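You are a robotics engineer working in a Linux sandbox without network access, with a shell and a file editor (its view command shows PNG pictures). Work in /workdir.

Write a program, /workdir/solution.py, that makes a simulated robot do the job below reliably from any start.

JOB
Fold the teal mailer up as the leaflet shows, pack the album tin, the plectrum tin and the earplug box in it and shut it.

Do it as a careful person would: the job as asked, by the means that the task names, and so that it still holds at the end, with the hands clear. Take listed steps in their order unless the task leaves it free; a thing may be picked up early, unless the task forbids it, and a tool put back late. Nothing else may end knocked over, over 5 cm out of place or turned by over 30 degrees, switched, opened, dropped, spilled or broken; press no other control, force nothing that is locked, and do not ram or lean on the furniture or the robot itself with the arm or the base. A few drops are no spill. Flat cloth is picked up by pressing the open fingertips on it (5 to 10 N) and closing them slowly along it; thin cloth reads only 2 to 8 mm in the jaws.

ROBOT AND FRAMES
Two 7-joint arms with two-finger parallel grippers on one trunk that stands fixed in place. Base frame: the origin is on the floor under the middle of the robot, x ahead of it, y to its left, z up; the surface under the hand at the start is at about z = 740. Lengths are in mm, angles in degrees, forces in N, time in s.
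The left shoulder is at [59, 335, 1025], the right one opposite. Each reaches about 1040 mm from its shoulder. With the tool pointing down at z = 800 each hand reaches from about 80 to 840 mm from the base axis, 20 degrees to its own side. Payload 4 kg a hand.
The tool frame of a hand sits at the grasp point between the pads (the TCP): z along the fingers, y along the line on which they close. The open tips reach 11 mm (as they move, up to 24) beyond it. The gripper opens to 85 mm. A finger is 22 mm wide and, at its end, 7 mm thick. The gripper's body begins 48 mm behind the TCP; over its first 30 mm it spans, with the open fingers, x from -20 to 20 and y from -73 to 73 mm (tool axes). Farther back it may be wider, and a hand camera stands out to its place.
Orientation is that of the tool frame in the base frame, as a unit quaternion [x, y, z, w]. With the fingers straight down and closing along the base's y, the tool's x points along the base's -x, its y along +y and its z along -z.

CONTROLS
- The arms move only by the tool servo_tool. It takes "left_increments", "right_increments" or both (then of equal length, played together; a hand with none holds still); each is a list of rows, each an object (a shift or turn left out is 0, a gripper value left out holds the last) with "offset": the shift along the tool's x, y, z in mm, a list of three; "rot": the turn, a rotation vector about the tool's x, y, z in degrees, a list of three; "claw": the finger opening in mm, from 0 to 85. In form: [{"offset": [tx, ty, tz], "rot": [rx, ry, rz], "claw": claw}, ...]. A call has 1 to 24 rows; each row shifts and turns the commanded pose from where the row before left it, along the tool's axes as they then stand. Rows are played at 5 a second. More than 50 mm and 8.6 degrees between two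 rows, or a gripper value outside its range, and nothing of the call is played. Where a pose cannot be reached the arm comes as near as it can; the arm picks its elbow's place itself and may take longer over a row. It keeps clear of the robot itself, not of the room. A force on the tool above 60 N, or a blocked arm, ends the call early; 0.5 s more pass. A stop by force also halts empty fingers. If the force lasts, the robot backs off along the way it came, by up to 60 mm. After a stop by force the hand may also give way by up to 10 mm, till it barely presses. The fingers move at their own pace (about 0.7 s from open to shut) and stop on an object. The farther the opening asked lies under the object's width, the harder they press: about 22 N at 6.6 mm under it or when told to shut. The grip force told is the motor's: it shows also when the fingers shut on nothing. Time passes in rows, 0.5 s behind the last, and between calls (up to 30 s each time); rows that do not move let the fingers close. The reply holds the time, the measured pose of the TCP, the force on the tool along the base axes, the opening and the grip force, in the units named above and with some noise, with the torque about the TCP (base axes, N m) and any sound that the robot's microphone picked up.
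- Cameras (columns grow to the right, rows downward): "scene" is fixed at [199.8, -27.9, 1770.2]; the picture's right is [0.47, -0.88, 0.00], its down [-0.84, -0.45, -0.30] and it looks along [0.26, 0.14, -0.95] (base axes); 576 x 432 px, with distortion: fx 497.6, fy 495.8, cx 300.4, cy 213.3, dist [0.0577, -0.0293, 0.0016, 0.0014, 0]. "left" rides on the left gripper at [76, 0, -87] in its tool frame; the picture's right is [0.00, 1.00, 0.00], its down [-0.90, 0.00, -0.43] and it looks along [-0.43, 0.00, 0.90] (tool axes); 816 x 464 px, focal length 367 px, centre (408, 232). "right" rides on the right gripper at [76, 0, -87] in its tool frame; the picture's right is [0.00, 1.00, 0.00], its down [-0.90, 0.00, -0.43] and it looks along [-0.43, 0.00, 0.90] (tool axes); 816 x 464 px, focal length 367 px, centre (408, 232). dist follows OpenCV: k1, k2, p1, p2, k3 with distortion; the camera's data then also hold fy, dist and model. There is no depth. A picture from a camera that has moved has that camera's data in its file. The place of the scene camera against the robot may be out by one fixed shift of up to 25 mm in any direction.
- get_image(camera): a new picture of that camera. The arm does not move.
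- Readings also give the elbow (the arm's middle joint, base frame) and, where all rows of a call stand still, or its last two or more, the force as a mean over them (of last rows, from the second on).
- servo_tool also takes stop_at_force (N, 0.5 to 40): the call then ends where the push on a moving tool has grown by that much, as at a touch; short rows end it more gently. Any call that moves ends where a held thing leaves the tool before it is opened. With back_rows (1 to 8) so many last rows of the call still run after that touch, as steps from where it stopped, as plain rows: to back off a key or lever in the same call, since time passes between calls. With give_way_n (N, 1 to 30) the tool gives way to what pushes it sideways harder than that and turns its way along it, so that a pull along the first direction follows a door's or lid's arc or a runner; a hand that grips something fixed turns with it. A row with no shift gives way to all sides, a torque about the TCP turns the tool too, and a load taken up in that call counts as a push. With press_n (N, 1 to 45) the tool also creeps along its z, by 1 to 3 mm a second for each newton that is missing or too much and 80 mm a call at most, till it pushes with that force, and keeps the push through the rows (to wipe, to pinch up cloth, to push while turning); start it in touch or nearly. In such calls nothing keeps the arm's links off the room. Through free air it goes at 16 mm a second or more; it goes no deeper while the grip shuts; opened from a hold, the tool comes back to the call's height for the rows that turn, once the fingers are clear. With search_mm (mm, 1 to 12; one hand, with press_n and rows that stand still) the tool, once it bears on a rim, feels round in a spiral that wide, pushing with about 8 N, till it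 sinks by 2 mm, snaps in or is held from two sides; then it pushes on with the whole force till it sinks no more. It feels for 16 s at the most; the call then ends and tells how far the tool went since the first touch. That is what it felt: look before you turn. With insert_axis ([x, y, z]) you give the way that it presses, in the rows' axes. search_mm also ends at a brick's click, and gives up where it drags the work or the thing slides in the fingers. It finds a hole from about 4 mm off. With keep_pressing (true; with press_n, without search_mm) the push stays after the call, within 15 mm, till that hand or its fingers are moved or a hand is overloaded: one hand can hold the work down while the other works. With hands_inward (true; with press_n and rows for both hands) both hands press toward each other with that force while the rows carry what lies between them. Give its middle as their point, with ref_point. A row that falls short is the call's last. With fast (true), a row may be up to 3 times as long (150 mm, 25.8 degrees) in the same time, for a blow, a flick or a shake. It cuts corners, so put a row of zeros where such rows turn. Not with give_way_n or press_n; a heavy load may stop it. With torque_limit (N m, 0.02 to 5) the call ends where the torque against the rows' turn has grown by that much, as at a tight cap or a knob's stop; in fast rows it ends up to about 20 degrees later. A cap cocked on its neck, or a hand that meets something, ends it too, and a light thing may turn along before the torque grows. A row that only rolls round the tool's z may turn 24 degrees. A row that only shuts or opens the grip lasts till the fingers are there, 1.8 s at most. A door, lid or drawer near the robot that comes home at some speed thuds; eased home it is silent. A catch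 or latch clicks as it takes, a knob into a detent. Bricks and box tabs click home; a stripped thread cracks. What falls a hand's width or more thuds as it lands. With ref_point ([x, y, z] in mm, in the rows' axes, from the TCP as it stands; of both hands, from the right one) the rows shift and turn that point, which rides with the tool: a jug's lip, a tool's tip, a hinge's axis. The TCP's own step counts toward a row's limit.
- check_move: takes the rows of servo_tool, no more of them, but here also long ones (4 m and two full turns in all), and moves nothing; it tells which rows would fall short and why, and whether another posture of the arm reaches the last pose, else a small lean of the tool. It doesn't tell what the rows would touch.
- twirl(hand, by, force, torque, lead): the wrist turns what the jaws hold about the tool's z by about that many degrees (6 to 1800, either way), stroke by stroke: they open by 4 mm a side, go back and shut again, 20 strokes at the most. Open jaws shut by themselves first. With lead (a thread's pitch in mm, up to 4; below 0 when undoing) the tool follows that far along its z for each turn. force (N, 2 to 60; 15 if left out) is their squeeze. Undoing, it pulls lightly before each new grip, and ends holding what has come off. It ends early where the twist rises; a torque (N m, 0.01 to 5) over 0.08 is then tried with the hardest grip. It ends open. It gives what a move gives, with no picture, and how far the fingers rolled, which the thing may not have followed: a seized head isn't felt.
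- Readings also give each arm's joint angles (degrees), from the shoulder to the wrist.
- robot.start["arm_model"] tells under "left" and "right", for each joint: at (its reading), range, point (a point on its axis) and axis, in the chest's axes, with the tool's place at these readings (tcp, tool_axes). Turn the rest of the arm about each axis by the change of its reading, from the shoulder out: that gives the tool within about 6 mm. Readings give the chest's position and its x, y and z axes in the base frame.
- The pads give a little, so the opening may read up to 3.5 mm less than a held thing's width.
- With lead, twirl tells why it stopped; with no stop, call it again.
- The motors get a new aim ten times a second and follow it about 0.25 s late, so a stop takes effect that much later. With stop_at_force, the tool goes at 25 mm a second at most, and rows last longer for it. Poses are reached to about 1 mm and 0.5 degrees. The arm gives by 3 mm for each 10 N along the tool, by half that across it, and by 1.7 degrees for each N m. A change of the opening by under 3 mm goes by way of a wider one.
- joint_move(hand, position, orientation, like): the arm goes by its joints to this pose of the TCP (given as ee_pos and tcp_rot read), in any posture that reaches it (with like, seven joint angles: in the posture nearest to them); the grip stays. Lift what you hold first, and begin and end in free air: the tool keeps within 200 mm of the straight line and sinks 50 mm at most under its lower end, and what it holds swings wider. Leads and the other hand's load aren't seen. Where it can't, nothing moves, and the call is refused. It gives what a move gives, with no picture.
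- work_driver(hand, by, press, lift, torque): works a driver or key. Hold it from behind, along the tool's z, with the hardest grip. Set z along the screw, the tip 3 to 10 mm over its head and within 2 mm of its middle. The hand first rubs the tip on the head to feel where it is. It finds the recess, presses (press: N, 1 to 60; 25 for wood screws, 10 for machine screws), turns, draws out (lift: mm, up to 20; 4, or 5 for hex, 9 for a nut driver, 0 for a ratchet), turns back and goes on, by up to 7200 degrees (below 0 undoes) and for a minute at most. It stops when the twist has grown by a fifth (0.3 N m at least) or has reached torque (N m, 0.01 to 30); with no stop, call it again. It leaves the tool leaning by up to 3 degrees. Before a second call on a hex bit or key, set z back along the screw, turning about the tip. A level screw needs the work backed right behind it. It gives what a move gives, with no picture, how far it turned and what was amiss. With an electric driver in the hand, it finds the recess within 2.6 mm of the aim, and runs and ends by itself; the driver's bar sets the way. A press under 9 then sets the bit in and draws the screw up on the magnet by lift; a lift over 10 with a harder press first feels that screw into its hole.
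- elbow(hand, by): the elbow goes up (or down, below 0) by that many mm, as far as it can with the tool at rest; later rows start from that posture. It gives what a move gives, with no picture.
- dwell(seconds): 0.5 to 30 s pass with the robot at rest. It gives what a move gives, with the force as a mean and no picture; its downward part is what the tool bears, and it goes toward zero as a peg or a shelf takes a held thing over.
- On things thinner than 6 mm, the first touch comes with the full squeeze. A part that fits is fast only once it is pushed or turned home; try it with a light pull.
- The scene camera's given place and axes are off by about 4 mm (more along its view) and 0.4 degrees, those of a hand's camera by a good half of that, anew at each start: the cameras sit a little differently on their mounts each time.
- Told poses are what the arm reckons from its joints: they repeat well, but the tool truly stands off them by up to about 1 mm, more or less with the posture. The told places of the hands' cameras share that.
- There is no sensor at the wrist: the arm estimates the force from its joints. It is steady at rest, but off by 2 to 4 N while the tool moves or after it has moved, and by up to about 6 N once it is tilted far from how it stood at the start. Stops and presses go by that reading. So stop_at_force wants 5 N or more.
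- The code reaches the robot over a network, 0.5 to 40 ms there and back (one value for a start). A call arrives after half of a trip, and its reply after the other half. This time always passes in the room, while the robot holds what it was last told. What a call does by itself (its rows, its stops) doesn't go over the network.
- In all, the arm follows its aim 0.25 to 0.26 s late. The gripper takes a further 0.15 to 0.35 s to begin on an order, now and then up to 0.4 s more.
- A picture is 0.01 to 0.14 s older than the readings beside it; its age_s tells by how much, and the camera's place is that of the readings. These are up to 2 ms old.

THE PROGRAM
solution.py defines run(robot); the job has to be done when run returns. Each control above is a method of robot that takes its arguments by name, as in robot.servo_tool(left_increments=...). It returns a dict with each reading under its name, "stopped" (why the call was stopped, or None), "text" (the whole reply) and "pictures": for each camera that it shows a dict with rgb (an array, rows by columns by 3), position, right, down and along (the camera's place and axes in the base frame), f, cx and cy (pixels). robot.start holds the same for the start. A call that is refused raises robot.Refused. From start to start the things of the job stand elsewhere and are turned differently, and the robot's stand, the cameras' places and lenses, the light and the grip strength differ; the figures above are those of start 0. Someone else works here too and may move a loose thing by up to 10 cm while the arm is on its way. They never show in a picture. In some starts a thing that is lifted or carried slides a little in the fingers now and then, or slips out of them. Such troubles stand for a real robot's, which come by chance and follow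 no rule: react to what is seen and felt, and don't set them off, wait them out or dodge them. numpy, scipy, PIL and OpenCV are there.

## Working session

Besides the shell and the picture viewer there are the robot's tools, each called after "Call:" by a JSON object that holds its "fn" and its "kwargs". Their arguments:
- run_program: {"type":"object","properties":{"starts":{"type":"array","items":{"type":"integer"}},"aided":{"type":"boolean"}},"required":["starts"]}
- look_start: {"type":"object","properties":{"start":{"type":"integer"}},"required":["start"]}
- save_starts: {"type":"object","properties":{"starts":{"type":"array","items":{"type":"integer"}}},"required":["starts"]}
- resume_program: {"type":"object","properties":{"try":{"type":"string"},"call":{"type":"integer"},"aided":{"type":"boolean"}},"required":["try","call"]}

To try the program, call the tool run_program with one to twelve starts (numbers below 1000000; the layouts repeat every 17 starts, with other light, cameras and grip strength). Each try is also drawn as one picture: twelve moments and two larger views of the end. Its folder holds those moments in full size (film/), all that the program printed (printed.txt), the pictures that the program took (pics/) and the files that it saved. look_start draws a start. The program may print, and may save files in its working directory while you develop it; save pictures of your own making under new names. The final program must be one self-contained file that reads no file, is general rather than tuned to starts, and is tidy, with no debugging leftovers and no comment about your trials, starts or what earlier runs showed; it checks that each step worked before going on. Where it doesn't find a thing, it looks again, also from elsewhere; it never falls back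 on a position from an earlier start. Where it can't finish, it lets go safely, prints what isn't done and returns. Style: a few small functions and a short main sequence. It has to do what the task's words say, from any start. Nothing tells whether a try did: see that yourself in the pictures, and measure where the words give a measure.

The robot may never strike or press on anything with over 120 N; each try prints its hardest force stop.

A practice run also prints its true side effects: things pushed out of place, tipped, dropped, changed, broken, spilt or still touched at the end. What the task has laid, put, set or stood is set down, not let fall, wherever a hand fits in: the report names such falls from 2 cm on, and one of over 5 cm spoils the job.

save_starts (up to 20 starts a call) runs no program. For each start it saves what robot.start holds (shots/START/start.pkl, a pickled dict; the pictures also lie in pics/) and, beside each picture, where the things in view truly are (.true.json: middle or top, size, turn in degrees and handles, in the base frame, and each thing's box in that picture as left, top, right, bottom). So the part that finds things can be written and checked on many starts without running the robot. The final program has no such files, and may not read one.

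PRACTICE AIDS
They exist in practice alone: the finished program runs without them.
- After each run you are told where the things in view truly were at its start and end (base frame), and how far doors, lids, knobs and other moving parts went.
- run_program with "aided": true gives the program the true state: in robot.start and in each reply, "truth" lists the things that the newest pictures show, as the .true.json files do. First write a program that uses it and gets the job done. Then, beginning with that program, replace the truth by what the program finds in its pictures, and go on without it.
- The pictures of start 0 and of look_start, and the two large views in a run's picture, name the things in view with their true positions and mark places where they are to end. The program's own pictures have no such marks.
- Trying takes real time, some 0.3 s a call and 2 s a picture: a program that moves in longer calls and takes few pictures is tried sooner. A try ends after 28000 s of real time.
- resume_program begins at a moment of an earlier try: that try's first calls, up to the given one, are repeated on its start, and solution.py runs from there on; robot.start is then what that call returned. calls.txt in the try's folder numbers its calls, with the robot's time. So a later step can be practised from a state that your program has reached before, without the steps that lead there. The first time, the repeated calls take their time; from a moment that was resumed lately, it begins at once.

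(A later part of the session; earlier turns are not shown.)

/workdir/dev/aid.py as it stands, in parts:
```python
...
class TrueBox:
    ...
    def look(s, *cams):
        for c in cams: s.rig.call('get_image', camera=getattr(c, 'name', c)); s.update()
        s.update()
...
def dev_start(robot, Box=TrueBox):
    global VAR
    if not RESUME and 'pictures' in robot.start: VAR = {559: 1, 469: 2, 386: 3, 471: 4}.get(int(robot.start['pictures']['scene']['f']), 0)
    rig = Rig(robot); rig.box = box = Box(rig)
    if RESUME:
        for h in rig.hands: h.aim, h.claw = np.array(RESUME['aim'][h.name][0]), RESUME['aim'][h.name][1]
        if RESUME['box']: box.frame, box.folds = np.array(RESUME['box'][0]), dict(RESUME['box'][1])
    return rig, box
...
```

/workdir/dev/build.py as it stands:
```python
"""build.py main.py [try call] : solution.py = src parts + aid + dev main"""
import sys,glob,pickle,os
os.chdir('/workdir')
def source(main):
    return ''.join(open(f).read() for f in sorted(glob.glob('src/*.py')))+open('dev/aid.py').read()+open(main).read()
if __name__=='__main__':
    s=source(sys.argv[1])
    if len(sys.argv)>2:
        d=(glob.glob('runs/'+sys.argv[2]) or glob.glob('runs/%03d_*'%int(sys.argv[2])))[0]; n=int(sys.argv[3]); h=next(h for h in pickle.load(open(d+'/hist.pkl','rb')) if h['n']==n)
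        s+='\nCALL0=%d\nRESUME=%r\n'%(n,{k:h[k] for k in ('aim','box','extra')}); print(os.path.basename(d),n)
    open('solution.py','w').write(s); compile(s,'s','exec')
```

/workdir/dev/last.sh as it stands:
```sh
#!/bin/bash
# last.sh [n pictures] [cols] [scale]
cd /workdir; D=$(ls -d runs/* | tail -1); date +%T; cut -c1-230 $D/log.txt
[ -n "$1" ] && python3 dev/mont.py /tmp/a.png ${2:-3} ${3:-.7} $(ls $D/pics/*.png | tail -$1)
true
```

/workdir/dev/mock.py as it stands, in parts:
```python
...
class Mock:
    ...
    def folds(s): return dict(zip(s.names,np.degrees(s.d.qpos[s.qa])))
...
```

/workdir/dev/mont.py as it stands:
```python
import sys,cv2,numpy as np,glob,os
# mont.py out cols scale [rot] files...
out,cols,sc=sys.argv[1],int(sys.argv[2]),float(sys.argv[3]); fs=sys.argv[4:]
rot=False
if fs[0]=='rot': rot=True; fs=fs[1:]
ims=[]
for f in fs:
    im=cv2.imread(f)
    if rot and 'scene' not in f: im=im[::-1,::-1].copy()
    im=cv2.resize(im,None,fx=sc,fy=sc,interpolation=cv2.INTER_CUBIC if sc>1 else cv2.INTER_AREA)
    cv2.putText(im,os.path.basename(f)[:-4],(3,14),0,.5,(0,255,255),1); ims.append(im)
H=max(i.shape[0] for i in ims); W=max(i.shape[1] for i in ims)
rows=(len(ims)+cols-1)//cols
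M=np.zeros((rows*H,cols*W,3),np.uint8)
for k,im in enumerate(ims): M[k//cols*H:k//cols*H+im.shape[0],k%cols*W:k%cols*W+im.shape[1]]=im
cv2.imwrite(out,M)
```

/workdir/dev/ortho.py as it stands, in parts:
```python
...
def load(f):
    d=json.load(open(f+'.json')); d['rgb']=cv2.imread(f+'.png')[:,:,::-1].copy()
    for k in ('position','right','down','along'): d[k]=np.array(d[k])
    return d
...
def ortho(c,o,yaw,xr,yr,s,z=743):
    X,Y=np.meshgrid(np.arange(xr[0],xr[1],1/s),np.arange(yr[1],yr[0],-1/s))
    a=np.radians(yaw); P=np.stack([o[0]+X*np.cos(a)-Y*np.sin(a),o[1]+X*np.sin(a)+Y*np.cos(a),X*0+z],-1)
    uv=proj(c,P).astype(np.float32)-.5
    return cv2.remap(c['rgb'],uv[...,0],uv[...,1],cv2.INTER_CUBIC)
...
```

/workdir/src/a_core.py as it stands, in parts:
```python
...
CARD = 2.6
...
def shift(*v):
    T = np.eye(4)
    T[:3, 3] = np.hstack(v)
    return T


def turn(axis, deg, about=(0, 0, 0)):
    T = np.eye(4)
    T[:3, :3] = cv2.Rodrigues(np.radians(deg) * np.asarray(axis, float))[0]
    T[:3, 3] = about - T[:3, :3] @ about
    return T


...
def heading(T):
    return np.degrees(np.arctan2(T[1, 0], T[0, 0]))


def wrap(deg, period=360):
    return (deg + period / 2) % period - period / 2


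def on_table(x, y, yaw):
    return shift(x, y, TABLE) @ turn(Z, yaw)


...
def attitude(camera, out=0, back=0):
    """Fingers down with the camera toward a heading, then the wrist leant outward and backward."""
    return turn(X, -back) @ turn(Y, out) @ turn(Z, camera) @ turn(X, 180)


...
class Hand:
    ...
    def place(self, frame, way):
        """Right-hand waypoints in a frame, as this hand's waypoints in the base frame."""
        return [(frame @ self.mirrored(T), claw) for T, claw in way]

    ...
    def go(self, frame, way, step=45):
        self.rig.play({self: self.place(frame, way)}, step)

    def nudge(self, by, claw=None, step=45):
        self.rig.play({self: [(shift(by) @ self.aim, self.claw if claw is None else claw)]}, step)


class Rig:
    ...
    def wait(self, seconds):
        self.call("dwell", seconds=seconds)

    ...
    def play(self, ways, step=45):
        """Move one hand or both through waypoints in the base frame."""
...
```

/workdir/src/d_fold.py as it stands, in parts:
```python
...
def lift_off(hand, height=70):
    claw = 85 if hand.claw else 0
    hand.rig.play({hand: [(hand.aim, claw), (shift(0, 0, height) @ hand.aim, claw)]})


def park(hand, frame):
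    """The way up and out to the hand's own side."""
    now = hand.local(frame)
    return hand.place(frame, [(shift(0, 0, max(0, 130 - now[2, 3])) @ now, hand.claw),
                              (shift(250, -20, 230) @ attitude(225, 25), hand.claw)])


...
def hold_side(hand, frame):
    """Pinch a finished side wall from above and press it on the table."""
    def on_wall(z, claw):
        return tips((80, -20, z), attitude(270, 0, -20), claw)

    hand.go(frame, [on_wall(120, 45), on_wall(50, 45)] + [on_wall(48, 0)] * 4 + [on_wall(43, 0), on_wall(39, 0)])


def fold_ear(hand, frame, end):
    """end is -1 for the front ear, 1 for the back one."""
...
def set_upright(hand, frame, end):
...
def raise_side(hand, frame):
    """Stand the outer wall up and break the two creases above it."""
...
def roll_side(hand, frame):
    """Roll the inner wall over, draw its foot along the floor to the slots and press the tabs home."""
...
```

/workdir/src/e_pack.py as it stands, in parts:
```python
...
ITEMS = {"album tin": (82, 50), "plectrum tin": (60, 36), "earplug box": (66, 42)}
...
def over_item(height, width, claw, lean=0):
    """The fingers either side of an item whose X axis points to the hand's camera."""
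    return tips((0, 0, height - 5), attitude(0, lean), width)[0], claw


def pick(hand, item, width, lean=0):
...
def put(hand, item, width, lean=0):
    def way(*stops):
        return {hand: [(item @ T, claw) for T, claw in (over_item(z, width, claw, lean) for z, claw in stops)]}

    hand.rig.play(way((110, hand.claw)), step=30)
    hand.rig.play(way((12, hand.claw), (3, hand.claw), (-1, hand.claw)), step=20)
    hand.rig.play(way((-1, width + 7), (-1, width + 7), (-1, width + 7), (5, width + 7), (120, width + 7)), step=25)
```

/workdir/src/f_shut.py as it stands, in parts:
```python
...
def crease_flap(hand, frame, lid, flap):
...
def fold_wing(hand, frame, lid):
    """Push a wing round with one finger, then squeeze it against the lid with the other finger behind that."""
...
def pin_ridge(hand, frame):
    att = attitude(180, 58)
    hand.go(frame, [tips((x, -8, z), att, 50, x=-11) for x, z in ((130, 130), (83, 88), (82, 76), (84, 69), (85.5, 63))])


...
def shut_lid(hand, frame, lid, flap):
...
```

View /tmp/a.png

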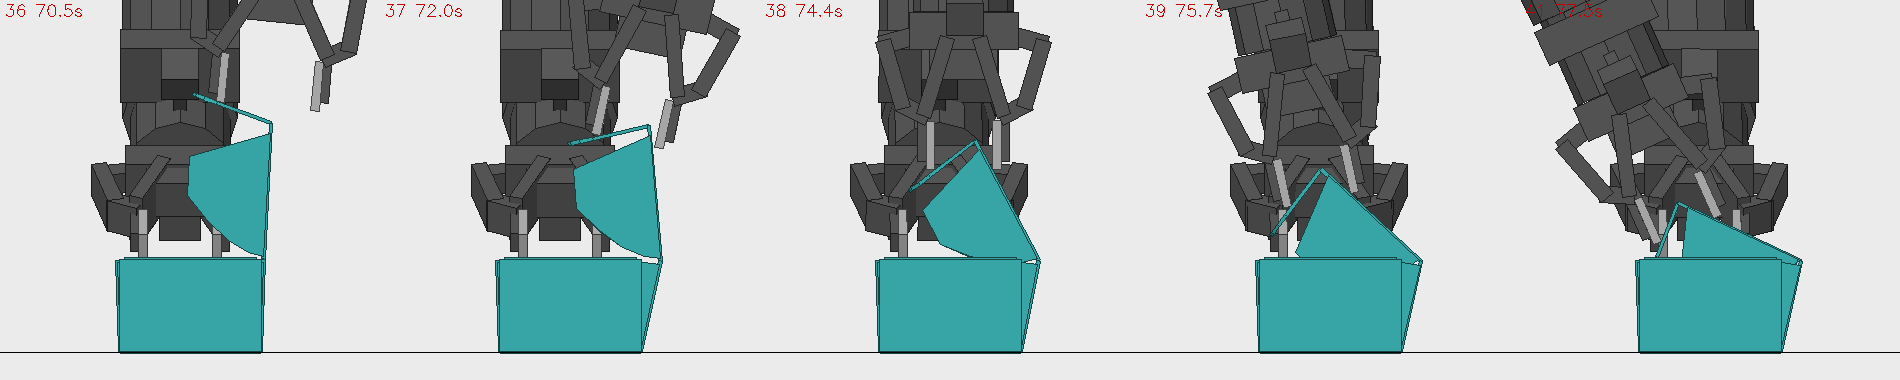

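```bash
cd /workdir && cat > dev/m4.py <<'E'
def facing(T):
    return T @ turn(Z, 180) if abs(wrap(heading(T) - 190)) > 90 else T
def lid_of(box): return box.folds.get('back', 88) - 90 + box.folds.get('lid', -20)
def unside(h): h.nudge(8 * Z); h.nudge(0 * Z, 45); h.nudge(90 * Z)
def closing(rig, box):
    R, L = rig.right, rig.left
    hold_side(R, box.frame); box.look('scene', L)
    crease_flap(L, box.frame, lid_of(box), box.folds.get('flap', 0))
    box.look('scene', L)
    fold_wing(L, box.frame, lid_of(box))
    unside(R)
    rig.play({h: park(h, box.frame) for h in rig.hands})
    box.look(L, R)
    hold_side(L, box.frame); box.look('scene', R)
    fold_wing(R, box.frame, lid_of(box))
    unside(L)
    rig.play({h: park(h, box.frame) for h in rig.hands})
    box.look(L, R)
    pin_ridge(L, box.frame); box.look('scene', R)
    R.go(box.frame, [(shift(150, 0, 290) @ attitude(c), 62) for c in (120, 10)])
    shut_lid(R, box.frame, lid_of(box), box.folds['flap'])
    lift_off(L); R.go(box.frame, [(shift(150, 0, 230) @ attitude(120), 60)])
    rig.play({h: park(h, box.frame) for h in rig.hands})
    rig.wait(5)
    box.look(L, R, 'scene')
def main(robot):
    rig, box = dev_start(robot); R, L = rig.right, rig.left
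    items = {n: on_table(*p) @ shift(0,0,8) for n, p in (('album tin', (570, 390, 180)), ('plectrum tin', (680, 340, 180)), ('earplug box', (663, -289, 156)))}
    hand = L
    rig.play({h: park(h, box.frame) for h in rig.hands})
    box.look(L, R)
    hold_side(R, box.frame)
    box.look(hand)
    for end in (-1, 1): fold_ear(hand, box.frame, end)
    for end in (1, -1): set_upright(hand, box.frame, end)
    rig.play({hand: park(hand, box.frame)})
    box.look(hand)
    raise_side(hand, box.frame)
    box.look(hand)
    roll_side(hand, box.frame)
    hand.nudge(0*Z, 30); lift_off(hand, 110)
    unside(R)
    rig.play({h: park(h, box.frame) for h in rig.hands})
    box.look(L, R, 'scene')
    for k, (name, (_, width)) in enumerate(ITEMS.items()):
        hand = L if items[name][1, 3] > 0 else R
        item = facing(items[name])
        rig.play({hand: [(item @ over_item(170, width, 85)[0], 85)]})
        box.look(hand); item = facing(box.items.get(name, item))
        pick(hand, item, width, 8)
        rig.play({hand: hand.place(box.frame, [(shift(210, 0, 170) @ attitude(270), hand.claw)])}, 30)
        put(hand, box.frame @ shift(0, 4, CARD + 8 + 16 * k) @ turn(Z, -90), width, 8)
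        rig.play({hand: park(hand, box.frame)})
    box.look(L, R, 'scene')
    closing(rig, box)
E
python3 dev/build.py dev/m4.py 035_start1 89
```

```text
035_start1 89
```

Call:
{"fn": "resume_program", "kwargs": {"try": "035_start1", "call": 89, "aided": true}}

```text
start 1: the program ran to its end; ended at 461 s after 130 calls; force stops 0; side effects: none; picture: runs/036_start1/film.png
truly, at the start (base frame, mm): teal mailer middle [429.0, -82.0, 741.0], turned -85.0 degrees; album tin middle [444.0, 276.0, 748.0], turned -146.0 degrees; teal mailer inside top [433.0, -81.0, 743.0], turned -85.0 degrees; plectrum tin middle [640.0, 145.0, 748.0], turned -165.0 degrees; earplug box middle [663.0, -289.0, 748.0], turned 156.0 degrees; teal mailer left inner wall middle [413.0, 114.0, 741.0], turned to 0.0 degrees (shut 90.0, open 0.0); teal mailer left wall top middle [416.0, 76.0, 741.0], turned to 0.0 degrees (shut 90.0, open 0.0); teal mailer left back ear middle [508.0, 29.0, 741.0], turned to 0.0 degrees (shut 90.0, open 0.0); teal mailer left outer wall middle [419.0, 37.0, 741.0], turned to -0.0 degrees (shut 90.0, open 0.0); teal mailer left lid wing middle [597.0, 31.0, 741.0], turned to 0.0 degrees (shut 90.0, open 0.0); teal mailer right back ear middle [526.0, -178.0, 741.0], turned to 0.0 degrees (shut 90.0, open 0.0); teal mailer right wall top middle [443.0, -239.0, 741.0], turned to 0.0 degrees (shut 90.0, open 0.0); teal mailer right outer wall middle [440.0, -200.0, 741.0], turned to -0.0 degrees (shut 90.0, open 0.0); teal mailer right inner wall middle [446.0, -277.0, 741.0], turned to 0.0 degrees (shut 90.0, open 0.0); teal mailer right lid wing middle [614.0, -164.0, 741.0], turned to 0.0 degrees (shut 90.0, open 0.0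); teal mailer back wall middle [519.0, -74.0, 741.0], turned to -0.0 degrees (shut 90.0, open 0.0)
truly, at the end (base frame, mm): teal mailer middle [465.0, -4.0, 741.0], turned -90.0 degrees; teal mailer right wall top middle [465.0, -84.0, 813.0], turned to 83.6 degrees (shut 90.0, open 0.0); teal mailer left wall top middle [465.0, 76.0, 813.0], turned to 82.0 degrees (shut 90.0, open 0.0); teal mailer right outer wall middle [465.0, -88.0, 777.0], turned to 89.6 degrees (shut 90.0, open 0.0); teal mailer right lid wing middle [465.0, -75.0, 787.0], turned to 92.4 degrees (shut 90.0, open 0.0); teal mailer right inner wall middle [465.0, -81.0, 778.0], turned to 95.7 degrees (shut 90.0, open 0.0); teal mailer left outer wall middle [465.0, 79.0, 777.0], turned to 89.7 degrees (shut 90.0, open 0.0); teal mailer left lid wing middle [465.0, 66.0, 787.0], turned to 93.2 degrees (shut 90.0, open 0.0); teal mailer left inner wall middle [465.0, 72.0, 779.0], turned to 97.4 degrees (shut 90.0, open 0.0); teal mailer lid middle [465.0, -4.0, 814.0], turned to 87.6 degrees (shut 90.0, open 0.0); teal mailer tuck flap middle [413.0, -4.0, 783.0], turned to 92.1 degrees (shut 90.0, open 0.0); teal mailer back wall middle [518.0, -4.0, 777.0], turned to 91.1 degrees (shut 90.0, open 0.0); teal mailer front wall middle [410.0, -4.0, 777.0], turned to 89.2 degrees (shut 90.0, open 0.0); key switch middle [487.0, -595.0, 754.0], turned -90.0 degrees; orange t-shirt middle [502.0, 598.0, 766.0], its own corners (two of the hem, then the upper outer ends) [[457.0, 619.0, 742.0], [509.0, 585.0, 767.0], [413.0, 688.0, 742.0], [472.0, 515.0, 741.0]], the middle of its top edge [582.0, 696.0, 743.0], 20% lying open; key switch middle [437.0, -595.0, 754.0], turned -90.0 degrees
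truly, parts that move: teal mailer left inner wall turns from 90 (shut) to 0 (open) degrees: 0 at the start, 0 to 110 on the way, 97.4 at the end; teal mailer left wall top turns from 90 (shut) to 0 (open) degrees: 0 at the start, -0.7 to 98.5 on the way, 82 at the end; teal mailer left back ear turns from 90 (shut) to 0 (open) degrees: 0 at the start, -14.4 to 151.4 on the way, 89.5 at the end; teal mailer left outer wall turns from 90 (shut) to 0 (open) degrees: -0 at the start, -0 to 90.3 on the way, 89.7 at the end; teal mailer left lid wing turns from 90 (shut) to 0 (open) degrees: 0 at the start, 0 to 160.1 on the way, 93.2 at the end; teal mailer right back ear turns from 90 (shut) to 0 (open) degrees: 0 at the start, -14.4 to 154.5 on the way, 89.5 at the end; teal mailer right wall top turns from 90 (shut) to 0 (open) degrees: 0 at the start, -0.1 to 97.6 on the way, 83.6 at the end; teal mailer right outer wall turns from 90 (shut) to 0 (open) degrees: -0 at the start, -0.1 to 90.3 on the way, 89.6 at the end
```

```bash
cd /workdir && dev/last.sh
```

```text
18:11:44
90 206s main L [-242.8 -17.7 213.3] e [-0.1 0.7 0.3] w 59.8 F [0.7 0.3 0.3] R [244.6 -18.9 221.4] e [-0.2 0.7 1.2] w 84.7 F [-0.2 -2.1 3.6] BOX [482.9 0.0 -89.2 0.0] Rtop=82 Lfe=-12 Lbe=-6 Rwall=90 Rfe=90 Rinner=98 Rbe=90
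93 210s hold_side R [80.3 -19.0 48.3] e [-0.5 1.5 9.5] w 9.4 F [3.6 -3.5 23.3] BOX [483.2 0.8 -89.0 0.0] front=85 back=88 lid=-20
95 216s fold_ear L [-51.8 -28.6 16.4] e [-0.7 0.7 0.9] w 0.0 F [0.4 3.1 0.6] BOX [484.0 0.7 -89.4 0.0] Lfe=151
97 222s fold_ear L [-161.9 -18.3 46.4] e [-0.3 0.3 0.9] w 0.0 F [3.3 -0.3 -2.6] Lfe=86
98 226s fold_ear L [-50.8 27.4 16.2] e [0.0 0.4 0.7] w 0.0 F [0.1 -0.8 -2.6] Lbe=151
100 232s fold_ear L [-161.7 15.0 46.4] e [-0.4 0.6 0.9] w 0.0 F [0.6 0.9 -0.7] Lbe=86
101 234s set_upright L [-65.1 67.0 46.2] e [-2.8 6.2 1.3] w 0.0 F [0.6 8.2 -0.3] BOX [481.4 2.8 -87.4 0.0] back=91
103 237s set_upright L [-162.7 87.2 46.2] e [-0.3 0.4 1.2] w 0.0 F [2.3 0.3 -3.2] BOX [482.9 2.5 -88.4 0.0]
104 240s set_upright L [-64.0 -67.2 46.0] e [-0.0 -3.3 1.1] w 0.0 F [-1.2 -4.2 -1.2] BOX [487.9 1.0 -90.8 0.0] front=91
106 243s set_upright L [-162.6 -90.9 45.2] e [0.0 0.4 0.3] w 0.0 F [1.8 -0.6 -0.4] BOX [486.9 1.8 -89.9 0.0]
107 246s main L [-239.1 -24.7 209.6] e [-0.5 1.3 1.3] w 0.0 F [2.6 1.0 -2.0]
109 249s pry L [-247.7 -0.4 0.7] e [-6.1 0.7 0.9] w 53.9 F [-11.9 -1.0 1.5]
110 250s pry L [-246.4 1.4 7.3] e [-5.3 1.4 -0.2] w 53.9 F [-7.8 1.9 -0.9] BOX [486.7 -0.1 -89.8 0.0] Linner=4 Ltop=4
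111 253s lift_panel L [-102.2 0.5 132.5] e [-0.9 0.5 0.1] w 53.9 F [-1.5 0.3 -0.6] Linner=7 Ltop=9 Lwall=80
112 255s raise_side L [-38.9 0.7 66.7] e [0.3 0.6 0.7] w 53.9 F [0.2 1.9 2.3] Linner=10 Ltop=94 Lwall=89 Lbe=90 Lfe=90
114 260s raise_side L [-235.4 0.8 174.5] e [-0.4 0.1 1.1] w 61.9 F [-0.5 1.1 0.8] Linner=1 Lfe=87
116 264s roll_side L [-203.4 -9.0 56.3] e [0.0 0.8 0.3] w 50.8 F [1.5 -0.5 -1.0] Ltop=52 Lwall=48
117 266s roll_side L [-74.2 -9.0 67.2] e [-0.7 1.2 1.2] w 51.1 F [-1.4 2.8 -0.9] Ltop=59 Lwall=87 Lfe=89
      87.1 58.8 1.7 tab [-20.1 114.8] grip 0.8 91.1 None
118 269s roll_side L [-68.4 -8.1 13.3] e [-0.7 1.4 1.3] w 34.6 F [1.3 3.1 2.2] Linner=58 Lwall=90 Ltop=98
      90.2 98.5 58.4 tab [-48.1 4.7] grip 0.9 91.1 None
119 272s roll_side L [-80.5 -9.1 15.3] e [-0.5 1.0 0.4] w 9.1 F [-2.3 1.1 -3.1] Linner=110 Ltop=70
      90.0 70.1 110.0 tab [-76.9 2.3] grip 28.3 91.0 None
120 274s roll_side L [-80.5 -9.6 33.9] e [-0.7 0.4 1.2] w 9.4 F [-1.5 -0.4 1.0] Ltop=81 Linner=100 heard: click, click
121 275s roll_side L [-80.0 -9.6 33.4] e [-0.4 0.6 13.7] w 9.4 F [-5.8 -5.4 24.6] BOX [486.5 1.0 -89.7 0.0]
      90.3 80.7 99.7 tab [-77.0 1.1] grip 39.5 91.0 None
122 277s main L [-79.8 -8.9 33.6] e [-0.3 1.1 13.1] w 30.4 F [0.4 0.5 -0.3]
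123 279s lift_off L [-79.5 -9.3 144.2] e [-0.2 0.8 1.1] w 84.7 F [0.3 0.5 -0.6]
124 280s unside R [80.7 -18.9 48.3] e [-0.4 2.1 1.5] w 9.4 F [1.1 -0.9 5.9] BOX [483.9 1.0 -89.1 0.0]
125 281s unside R [81.0 -20.0 50.1] e [0.2 0.9 0.9] w 45.1 F [0.5 -0.5 4.0] BOX [483.0 0.7 -89.2 0.0]
126 282s unside R [81.0 -20.1 139.5] e [0.1 1.0 0.3] w 45.1 F [0.9 -1.8 3.1]
127 284s main L [-245.3 -15.6 221.2] e [-0.4 0.5 1.0] w 84.7 F [1.6 1.1 -1.3] R [241.6 -16.5 211.1] e [0.3 1.3 0.7] w 45.1 F [-0.8 -0.5 2.5]
131 286s main L [-389.2 92.6 183.8] e [-0.8 1.1 0.8] w 84.7 F [0.6 0.5 0.2]
133 290s pick L [-387.9 94.7 4.3] e [0.2 1.7 1.3] w 50.0 F [0.8 0.7 -0.3]
134 292s pick L [-388.9 93.5 114.9] e [-0.5 1.2 1.9] w 50.0 F [0.4 1.0 -1.8]
135 294s main L [-210.1 0.5 150.3] e [-0.1 0.7 1.1] w 50.0 F [-1.5 2.2 -0.9]
136 296s put L [-1.3 4.6 116.0] e [-1.2 0.6 0.4] w 50.0 F [-1.7 0.9 -0.4]
137 298s put L [-0.3 5.2 7.4] e [-0.3 1.1 2.8] w 50.0 F [-0.7 0.6 4.1]
138 301s put L [-0.9 4.5 128.6] e [-0.9 0.7 1.6] w 57.0 F [0.4 1.0 -1.4]
139 303s main L [-242.6 -19.6 214.1] e [-1.0 0.5 1.7] w 57.0 F [0.8 0.4 -0.3]
140 305s main L [-337.0 201.1 186.4] e [0.3 0.7 1.3] w 85.0 F [1.7 0.2 -1.7]
142 308s pick L [-337.7 201.7 5.1] e [-0.5 1.1 2.1] w 36.0 F [0.6 1.1 0.9]
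143 310s pick L [-337.5 201.4 115.9] e [-0.2 0.9 2.9] w 36.0 F [-1.3 1.6 -2.7]
144 312s main L [-210.5 0.1 148.4] e [-0.4 0.1 1.2] w 36.0 F [-0.8 2.8 -1.2]
145 314s put L [-0.8 4.3 132.4] e [-0.7 0.2 0.8] w 36.0 F [0.1 1.5 -0.1]
146 316s put L [-0.4 4.9 24.0] e [-0.4 0.8 3.4] w 36.0 F [-0.5 1.5 5.5]
147 319s put L [-0.6 4.3 143.8] e [-0.6 0.3 1.3] w 42.7 F [0.7 0.8 0.8]
148 321s main L [-241.3 -19.4 211.7] e [-0.7 0.4 1.6] w 42.7 F [0.1 1.2 -0.4]
149 323s main R [291.5 178.5 184.7] e [-0.1 1.8 0.3] w 85.0 F [-0.3 0.2 1.9]
151 326s pick R [291.4 177.6 3.9] e [-0.2 1.2 1.0] w 41.3 F [-1.8 0.1 2.4]
152 328s pick R [291.3 177.6 113.8] e [-0.3 1.1 0.9] w 41.3 F [-0.1 -0.2 4.4]
153 330s main R [210.3 1.4 148.5] e [0.2 1.4 0.7] w 41.3 F [-1.3 -0.2 2.1]
154 332s put R [-0.2 4.5 148.1] e [-0.2 0.5 0.6] w 41.3 F [-0.1 0.4 3.5]
155 334s put R [-0.5 5.4 38.7] e [-0.5 1.4 2.2] w 41.3 F [2.0 -0.4 7.3]
156 337s put R [0.2 4.4 160.1] e [0.3 0.6 1.2] w 49.7 F [-0.1 -1.9 3.1]
157 339s main R [241.7 -19.3 211.7] e [0.5 0.7 0.6] w 49.7 F [-2.1 0.6 2.7]
161 344s hold_side R [80.2 -19.8 48.4] e [-0.4 0.6 9.6] w 9.4 F [5.0 -3.4 22.7]
164 350s crease_flap L [-38.3 100.7 209.8] e [-0.7 -0.5 1.5] w 3.1 F [2.5 1.7 -1.6]
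165 355s crease_flap L [-38.3 34.8 172.5] e [-0.5 0.4 0.8] w 3.1 F [1.5 -0.2 -4.5] BOX [484.7 1.7 -89.7 0.0] flap=106 lid=-14
167 362s crease_flap L [-172.4 43.3 201.0] e [-0.0 0.8 1.1] w 50.4 F [2.5 1.8 -2.7]
170 367s fold_wing L [-48.0 49.0 111.3] e [-0.2 1.5 0.8] w 40.2 F [-1.9 0.6 -1.1] BOX [485.0 2.5 -89.3 0.0] Lwing=132 Rtop=83 lid=-10
171 370s fold_wing L [-33.5 54.6 110.1] e [-0.4 0.9 0.9] w 17.1 F [1.7 0.5 -1.1] Lwing=160 lid=-14
173 376s fold_wing L [-156.7 57.7 109.9] e [-0.8 1.8 1.0] w 70.0 F [1.5 1.0 -0.8] Lwing=94
174 377s unside R [80.6 -20.0 48.6] e [-1.0 1.0 1.8] w 9.4 F [-0.6 -0.2 5.0] BOX [484.0 2.4 -89.2 0.0]
175 378s unside R [81.1 -21.4 50.2] e [0.0 0.2 1.0] w 45.1 F [0.2 -0.9 2.0] Rinner=96
176 379s unside R [81.4 -21.3 139.6] e [0.4 0.5 0.4] w 45.1 F [-1.4 -1.3 3.5] flap=58 lid=-12
177 382s closing L [-244.3 -14.7 216.4] e [-0.4 1.2 1.0] w 70.0 F [0.8 1.1 -1.9] R [240.3 -20.1 211.6] e [-0.0 0.7 1.2] w 45.1 F [-2.2 -1.8 3.7]
180 387s hold_side L [-80.1 -18.3 48.2] e [0.1 2.0 9.4] w 9.4 F [-1.2 -1.9 19.6]
183 393s fold_wing R [53.5 49.5 111.4] e [-0.7 0.4 1.2] w 51.1 F [0.4 -2.9 7.1] BOX [483.3 1.6 -89.6 0.0] Rwing=123 lid=-6
184 395s fold_wing R [32.7 53.3 110.6] e [-0.0 -0.1 1.4] w 17.1 F [0.3 -0.9 8.6] Rwing=160 lid=-13
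185 399s fold_wing BOX [484.2 1.5 -89.1 0.0]
186 402s fold_wing R [154.6 55.3 109.9] e [-1.7 0.3 0.8] w 70.7 F [-1.1 -1.4 6.8] Rwing=93
187 402s unside L [-80.1 -18.2 48.4] e [-0.2 1.3 1.5] w 9.4 F [1.9 -0.4 1.7] BOX [482.9 2.0 -89.2 0.0]
188 404s unside L [-80.2 -19.3 49.2] e [-0.3 1.3 0.0] w 45.1 F [1.1 0.8 0.9]
189 405s unside L [-80.1 -19.3 139.6] e [-0.2 1.4 0.4] w 45.1 F [0.1 -0.7 -0.8] lid=-11
190 408s closing L [-240.9 -18.8 211.7] e [-0.3 1.5 1.3] w 45.1 F [2.1 1.1 -0.3] R [242.7 -16.8 216.3] e [-0.8 1.0 0.7] w 70.7 F [-2.4 -0.8 1.4]
193 412s pin_ridge L [-84.2 -6.5 74.2] e [0.0 1.3 0.3] w 64.0 F [1.7 0.7 0.2] BOX [483.1 0.1 -89.1 0.0] Linner=98
196 417s closing R [146.8 1.9 272.7] e [-0.5 1.0 0.9] w 62.3 F [1.7 -0.6 1.3] BOX [482.0 -2.5 -89.1 0.0]
197 418s closing R [147.2 1.7 272.9] e [-0.2 0.9 1.1] w 62.3 F [-1.1 1.4 2.4]
198 420s shut_lid R [-3.5 85.4 213.7] e [-0.6 1.2 0.9] w 65.5 F [-0.7 -0.9 2.0]
199 422s shut_lid R [-3.5 63.0 168.6] e [-0.7 0.9 3.4] w 66.1 F [0.7 -1.2 6.8] flap=98 lid=-5
200 423s shut_lid R [-3.5 52.5 165.2] e [-0.6 1.3 2.1] w 43.0 F [-0.8 0.9 4.9] flap=108
201 425s shut_lid R [-2.9 11.1 140.8] e [0.0 0.6 2.2] w 43.0 F [0.6 -1.2 6.1] flap=118 lid=19
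202 427s shut_lid R [-3.3 -4.3 117.8] e [-0.5 1.5 2.0] w 44.8 F [0.4 -0.0 4.8] flap=123 lid=35
203 428s shut_lid R [-2.9 -9.2 106.3] e [-0.3 1.3 2.0] w 43.0 F [-0.5 -2.0 3.5] flap=126 lid=44
204 429s shut_lid R [-3.4 -14.5 96.0] e [-0.6 1.1 2.3] w 43.0 F [-0.2 -1.9 7.5] lid=55
205 431s shut_lid R [-3.1 -15.8 92.8] e [-0.7 1.0 1.8] w 40.2 F [-0.3 -1.0 7.4] BOX [478.7 -2.4 -89.4 0.0] lid=59
206 432s shut_lid R [-3.2 -15.7 92.0] e [-0.5 0.7 2.4] w 34.6 F [-0.3 -1.5 5.6] BOX [469.0 -2.9 -89.3 0.0] flap=134 lid=62 stopped in row 1 (right hand): the held thing left the tool; the commanded pose is now the measured one
207 433s shut_lid L [-84.4 5.9 72.5] e [0.1 0.1 0.4] w 48.3 F [0.8 0.4 2.9] R [-3.5 -15.6 90.8] e [-0.5 0.9 1.4] w 33.6 F [1.0 -2.3 7.3] lid=64
208 434s shut_lid R [-3.2 -31.3 88.7] e [-0.3 1.2 1.0] w 60.9 F [2.1 -1.7 5.2] BOX [465.1 -3.6 -89.9 0.0] flap=107 lid=66
209 435s shut_lid R [-3.7 -35.7 78.8] e [-0.6 1.0 2.2] w 60.9 F [1.5 -2.5 7.3] lid=84 flap=96
210 436s shut_lid R [-4.0 -36.2 71.3] e [-0.8 0.7 1.6] w 60.9 F [1.7 -1.0 7.5] lid=92 flap=88 front=89
212 447s shut_lid R [-3.7 -34.3 187.9] e [-0.4 1.1 0.5] w 60.5 F [0.7 0.2 3.3] lid=88 flap=92
213 449s lift_off L [-94.0 9.4 148.1] e [0.1 0.3 0.5] w 85.0 F [1.3 -0.5 -3.1]
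214 452s closing R [146.0 22.0 211.1] e [-0.0 1.7 -0.3] w 60.5 F [-0.5 -1.0 2.5]
215 456s closing L [-248.7 -5.3 220.6] e [0.4 0.4 0.3] w 85.0 F [1.1 1.6 -0.8] R [238.4 3.2 213.5] e [0.1 1.5 0.3] w 60.5 F [-2.4 -0.1 3.1]
```

View /workdir/runs/036_start1/film.png

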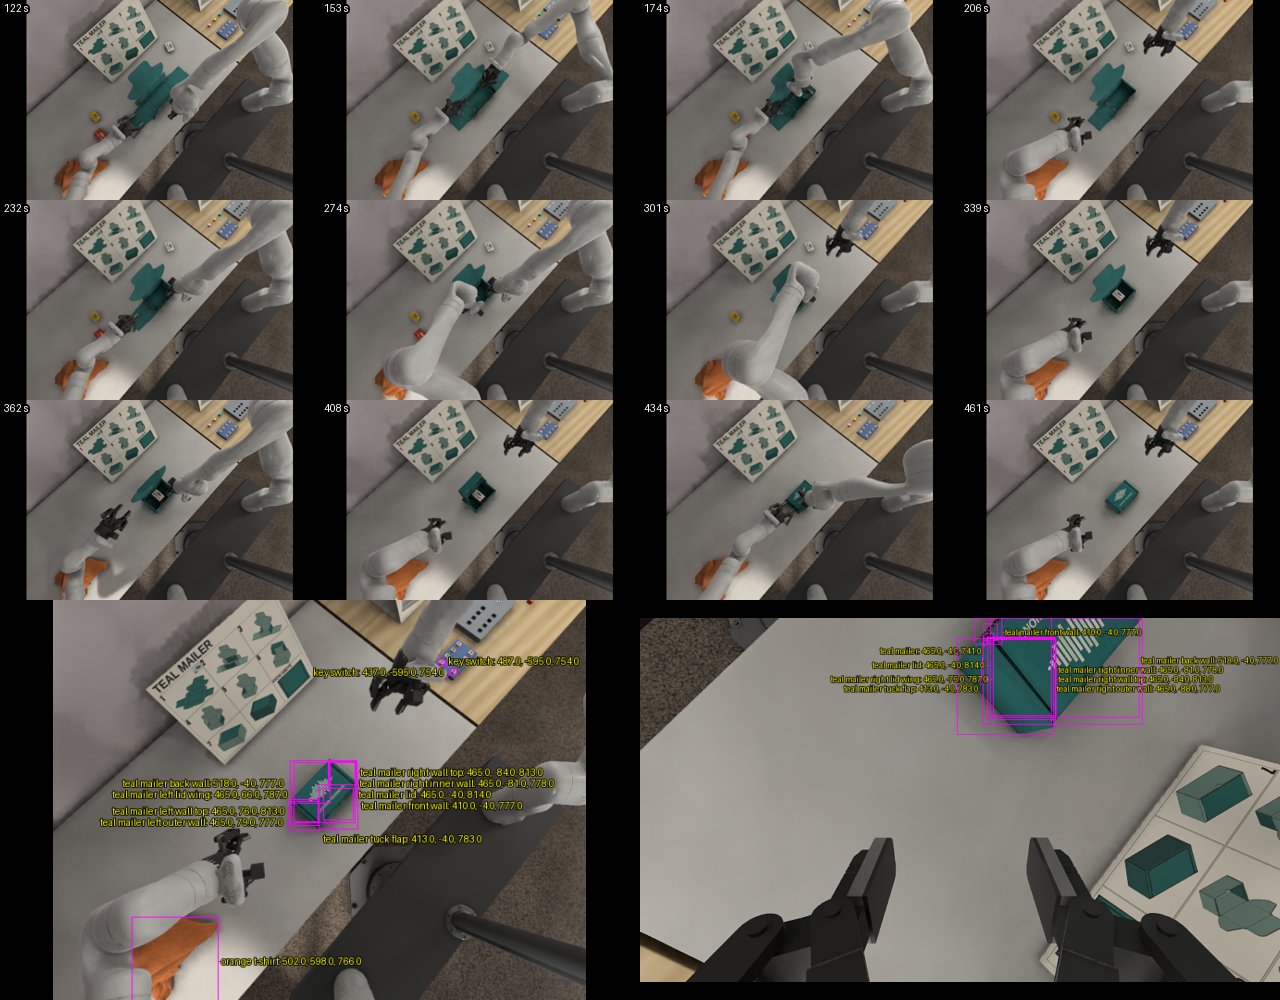

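```bash
cd /workdir
ls runs/036_start1 runs/036_start1/pics | head -60
```

```text
runs/036_start1:
calls.txt
film
film.png
hist.pkl
log.txt
pics
printed.txt
solution.py

runs/036_start1/pics:
120_left.json
120_left.png
121_right.json
121_right.png
123_left.json
123_left.png
140_left.json
140_left.png
148_left.json
148_left.png
162_left.json
162_left.png
163_right.json
163_right.png
164_scene.json
164_scene.png
166_left.json
166_left.png
176_left.json
176_left.png
186_right.json
186_right.png
195_left.json
195_left.png
196_right.json
196_right.png
197_scene.json
197_scene.png
199_scene.json
199_scene.png
200_left.json
200_left.png
205_scene.json
205_scene.png
206_left.json
206_left.png
216_left.json
216_left.png
217_right.json
217_right.png
219_scene.json
219_scene.png
220_right.json
220_right.png
230_left.json
230_left.png
231_right.json
231_right.png
233_scene.json
```

```bash
cd /workdir && P=runs/036_start1/pics; ls $P | grep png | tr '\n' ' '; python3 dev/mont.py /tmp/a.png 2 1 $P/166_left.png $P/176_left.png $P/186_right.png $P/140_left.png $P/196_right.png $P/230_left.png
```

```text
120_left.png 121_right.png 123_left.png 140_left.png 148_left.png 162_left.png 163_right.png 164_scene.png 166_left.png 176_left.png 186_right.png 195_left.png 196_right.png 197_scene.png 199_scene.png 200_left.png 205_scene.png 206_left.png 216_left.png 217_right.png 219_scene.png 220_right.png 230_left.png 231_right.png 233_scene.png 234_right.png 258_left.png 259_right.png 260_scene.png 
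```

View /tmp/a.png

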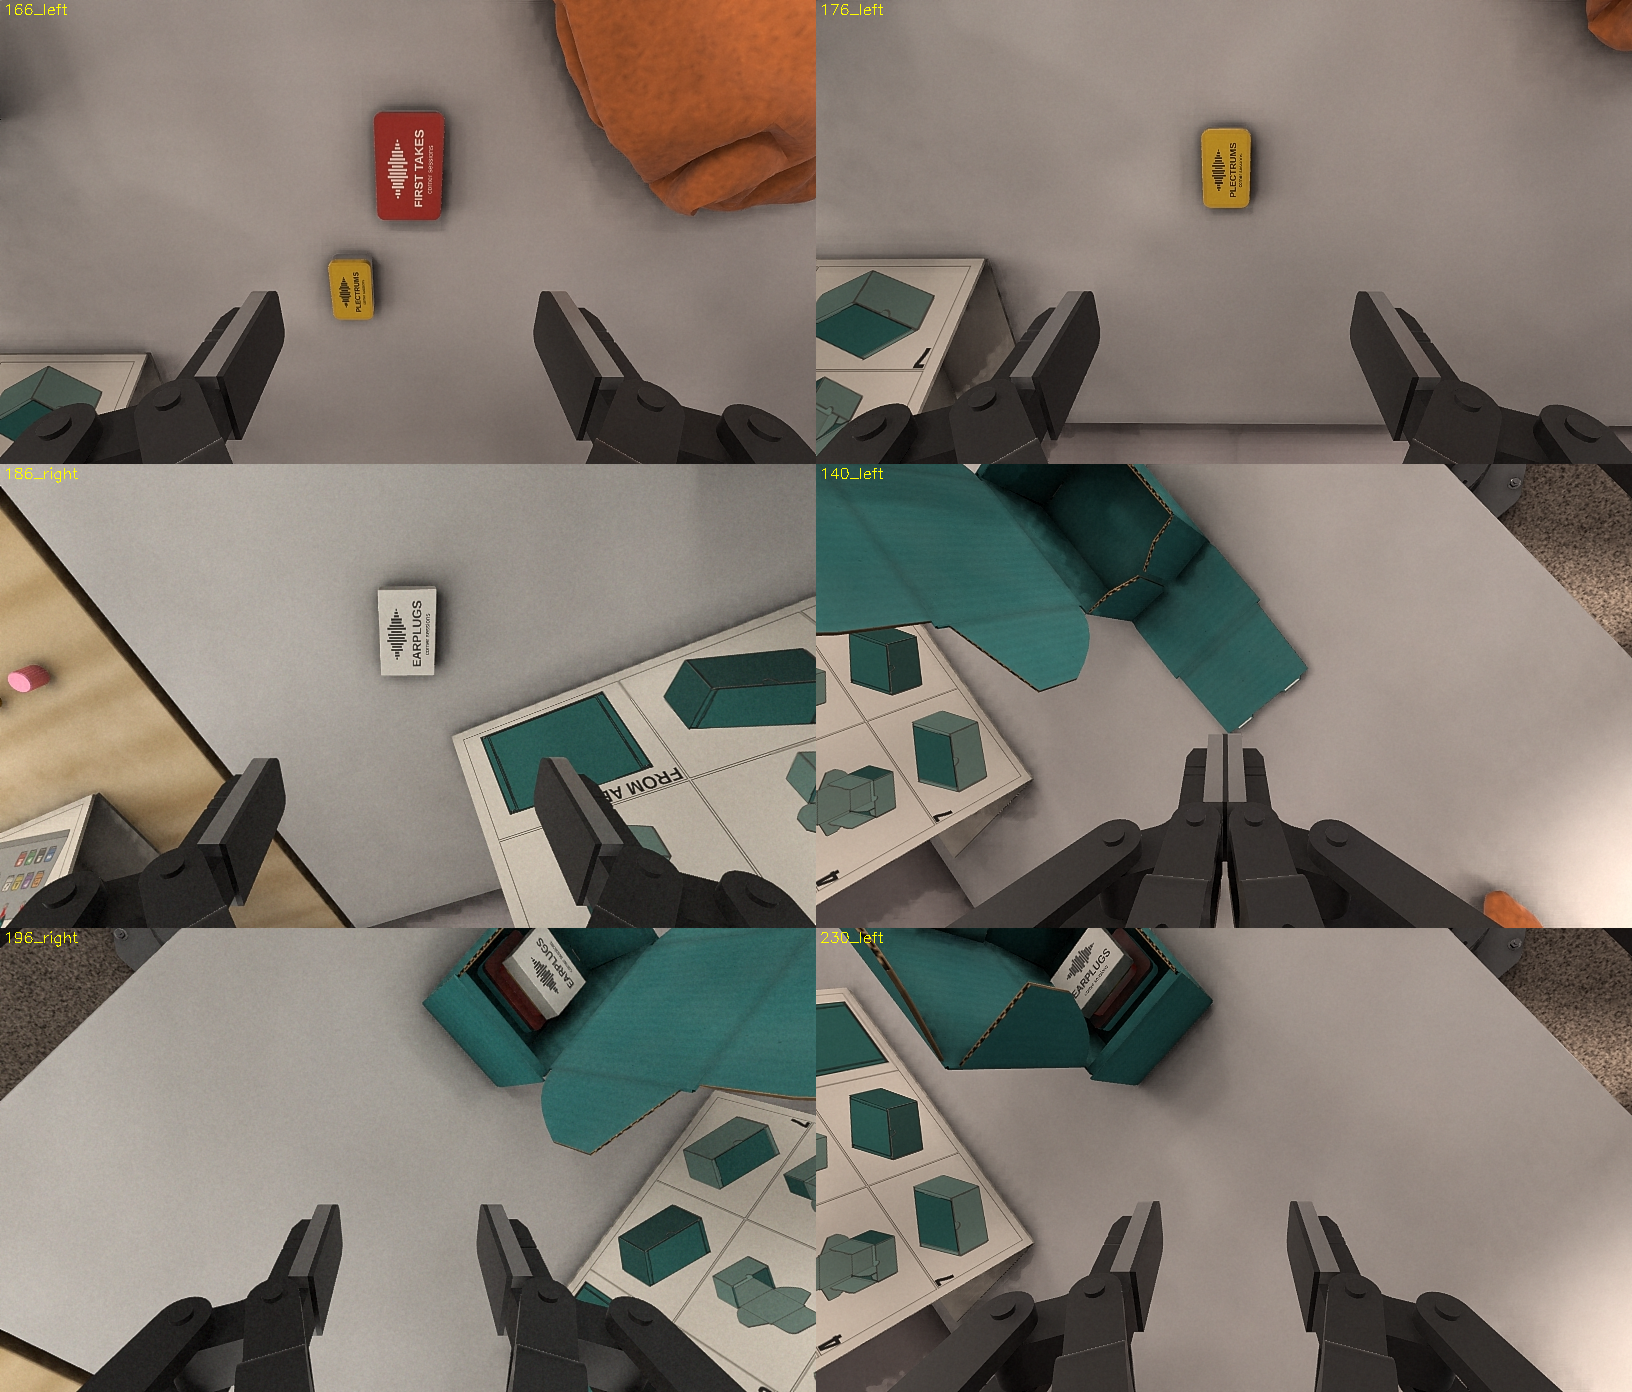

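```bash
cd /workdir && cat > /tmp/o.py <<'E'
import sys; sys.path.insert(0,'dev')
from ortho import *
import glob
ims=[]
for s in range(17):
    best=min((k for k in (s,s+17) if glob.glob(f'shots/{k}/pics/*scene.json')), key=lambda k: json.load(open(glob.glob(f'shots/{k}/pics/*scene.json')[0]))['f'])
    c=load(glob.glob(f'shots/{best}/pics/*scene.json')[0][:-5])
    im=ortho(c,(0,0),-90,(-800,900),(100,1100),.27)[:,:,::-1].copy()
    for y in range(-800,801,200): cv2.line(im,(int((800-y)*.27),260),(int((800-y)*.27),270),(0,0,255),2 if y==0 else 1)
    for x in range(200,1001,200): cv2.line(im,(0,int((1100-x)*.27)),(10,int((1100-x)*.27)),(0,0,255))
    cv2.putText(im,str(s),(12,16),0,.6,(0,255,255),2); ims.append(im)
ims+= [ims[0]*0]*3
cv2.imwrite('/tmp/a.png',np.vstack([np.hstack(ims[i:i+4]) for i in range(0,20,4)]))
for s in (0,1,5,14):
    d={}
    for k in (s,s+17):
        for f in glob.glob(f'shots/{k}/pics/*.true.json'):
            j=json.load(open(f)); 
            for t in (j if isinstance(j,list) else j.get('things',j)):
                if not t['name'].startswith('teal'): d[t['name']+str(t.get('centre'))]=t.get('size')
    print(s,d)
E
python3 /tmp/o.py | cut -c1-1200
```

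```text
0 {'album tin[371.0, 342.0, 748.0]': [82.0, 50.0, 16.0], 'plectrum tin[530.0, 225.0, 748.0]': [60.0, 36.0, 16.0], 'earplug box[585.0, -318.0, 748.0]': [66.0, 42.0, 16.0]}
1 {'album tin[444.0, 276.0, 748.0]': [82.0, 50.0, 16.0], 'plectrum tin[640.0, 145.0, 748.0]': [60.0, 36.0, 16.0], 'earplug box[663.0, -289.0, 748.0]': [66.0, 42.0, 16.0]}
5 {'album tin[472.0, 372.0, 748.0]': [82.0, 50.0, 16.0], 'plectrum tin[631.0, 377.0, 748.0]': [60.0, 36.0, 16.0], 'earplug box[405.0, -175.0, 748.0]': [66.0, 42.0, 16.0]}
14 {'album tin[312.0, 439.0, 748.0]': [82.0, 50.0, 16.0], 'plectrum tin[548.0, 483.0, 748.0]': [60.0, 36.0, 16.0], 'earplug box[374.0, -169.0, 748.0]': [66.0, 42.0, 16.0]}
```

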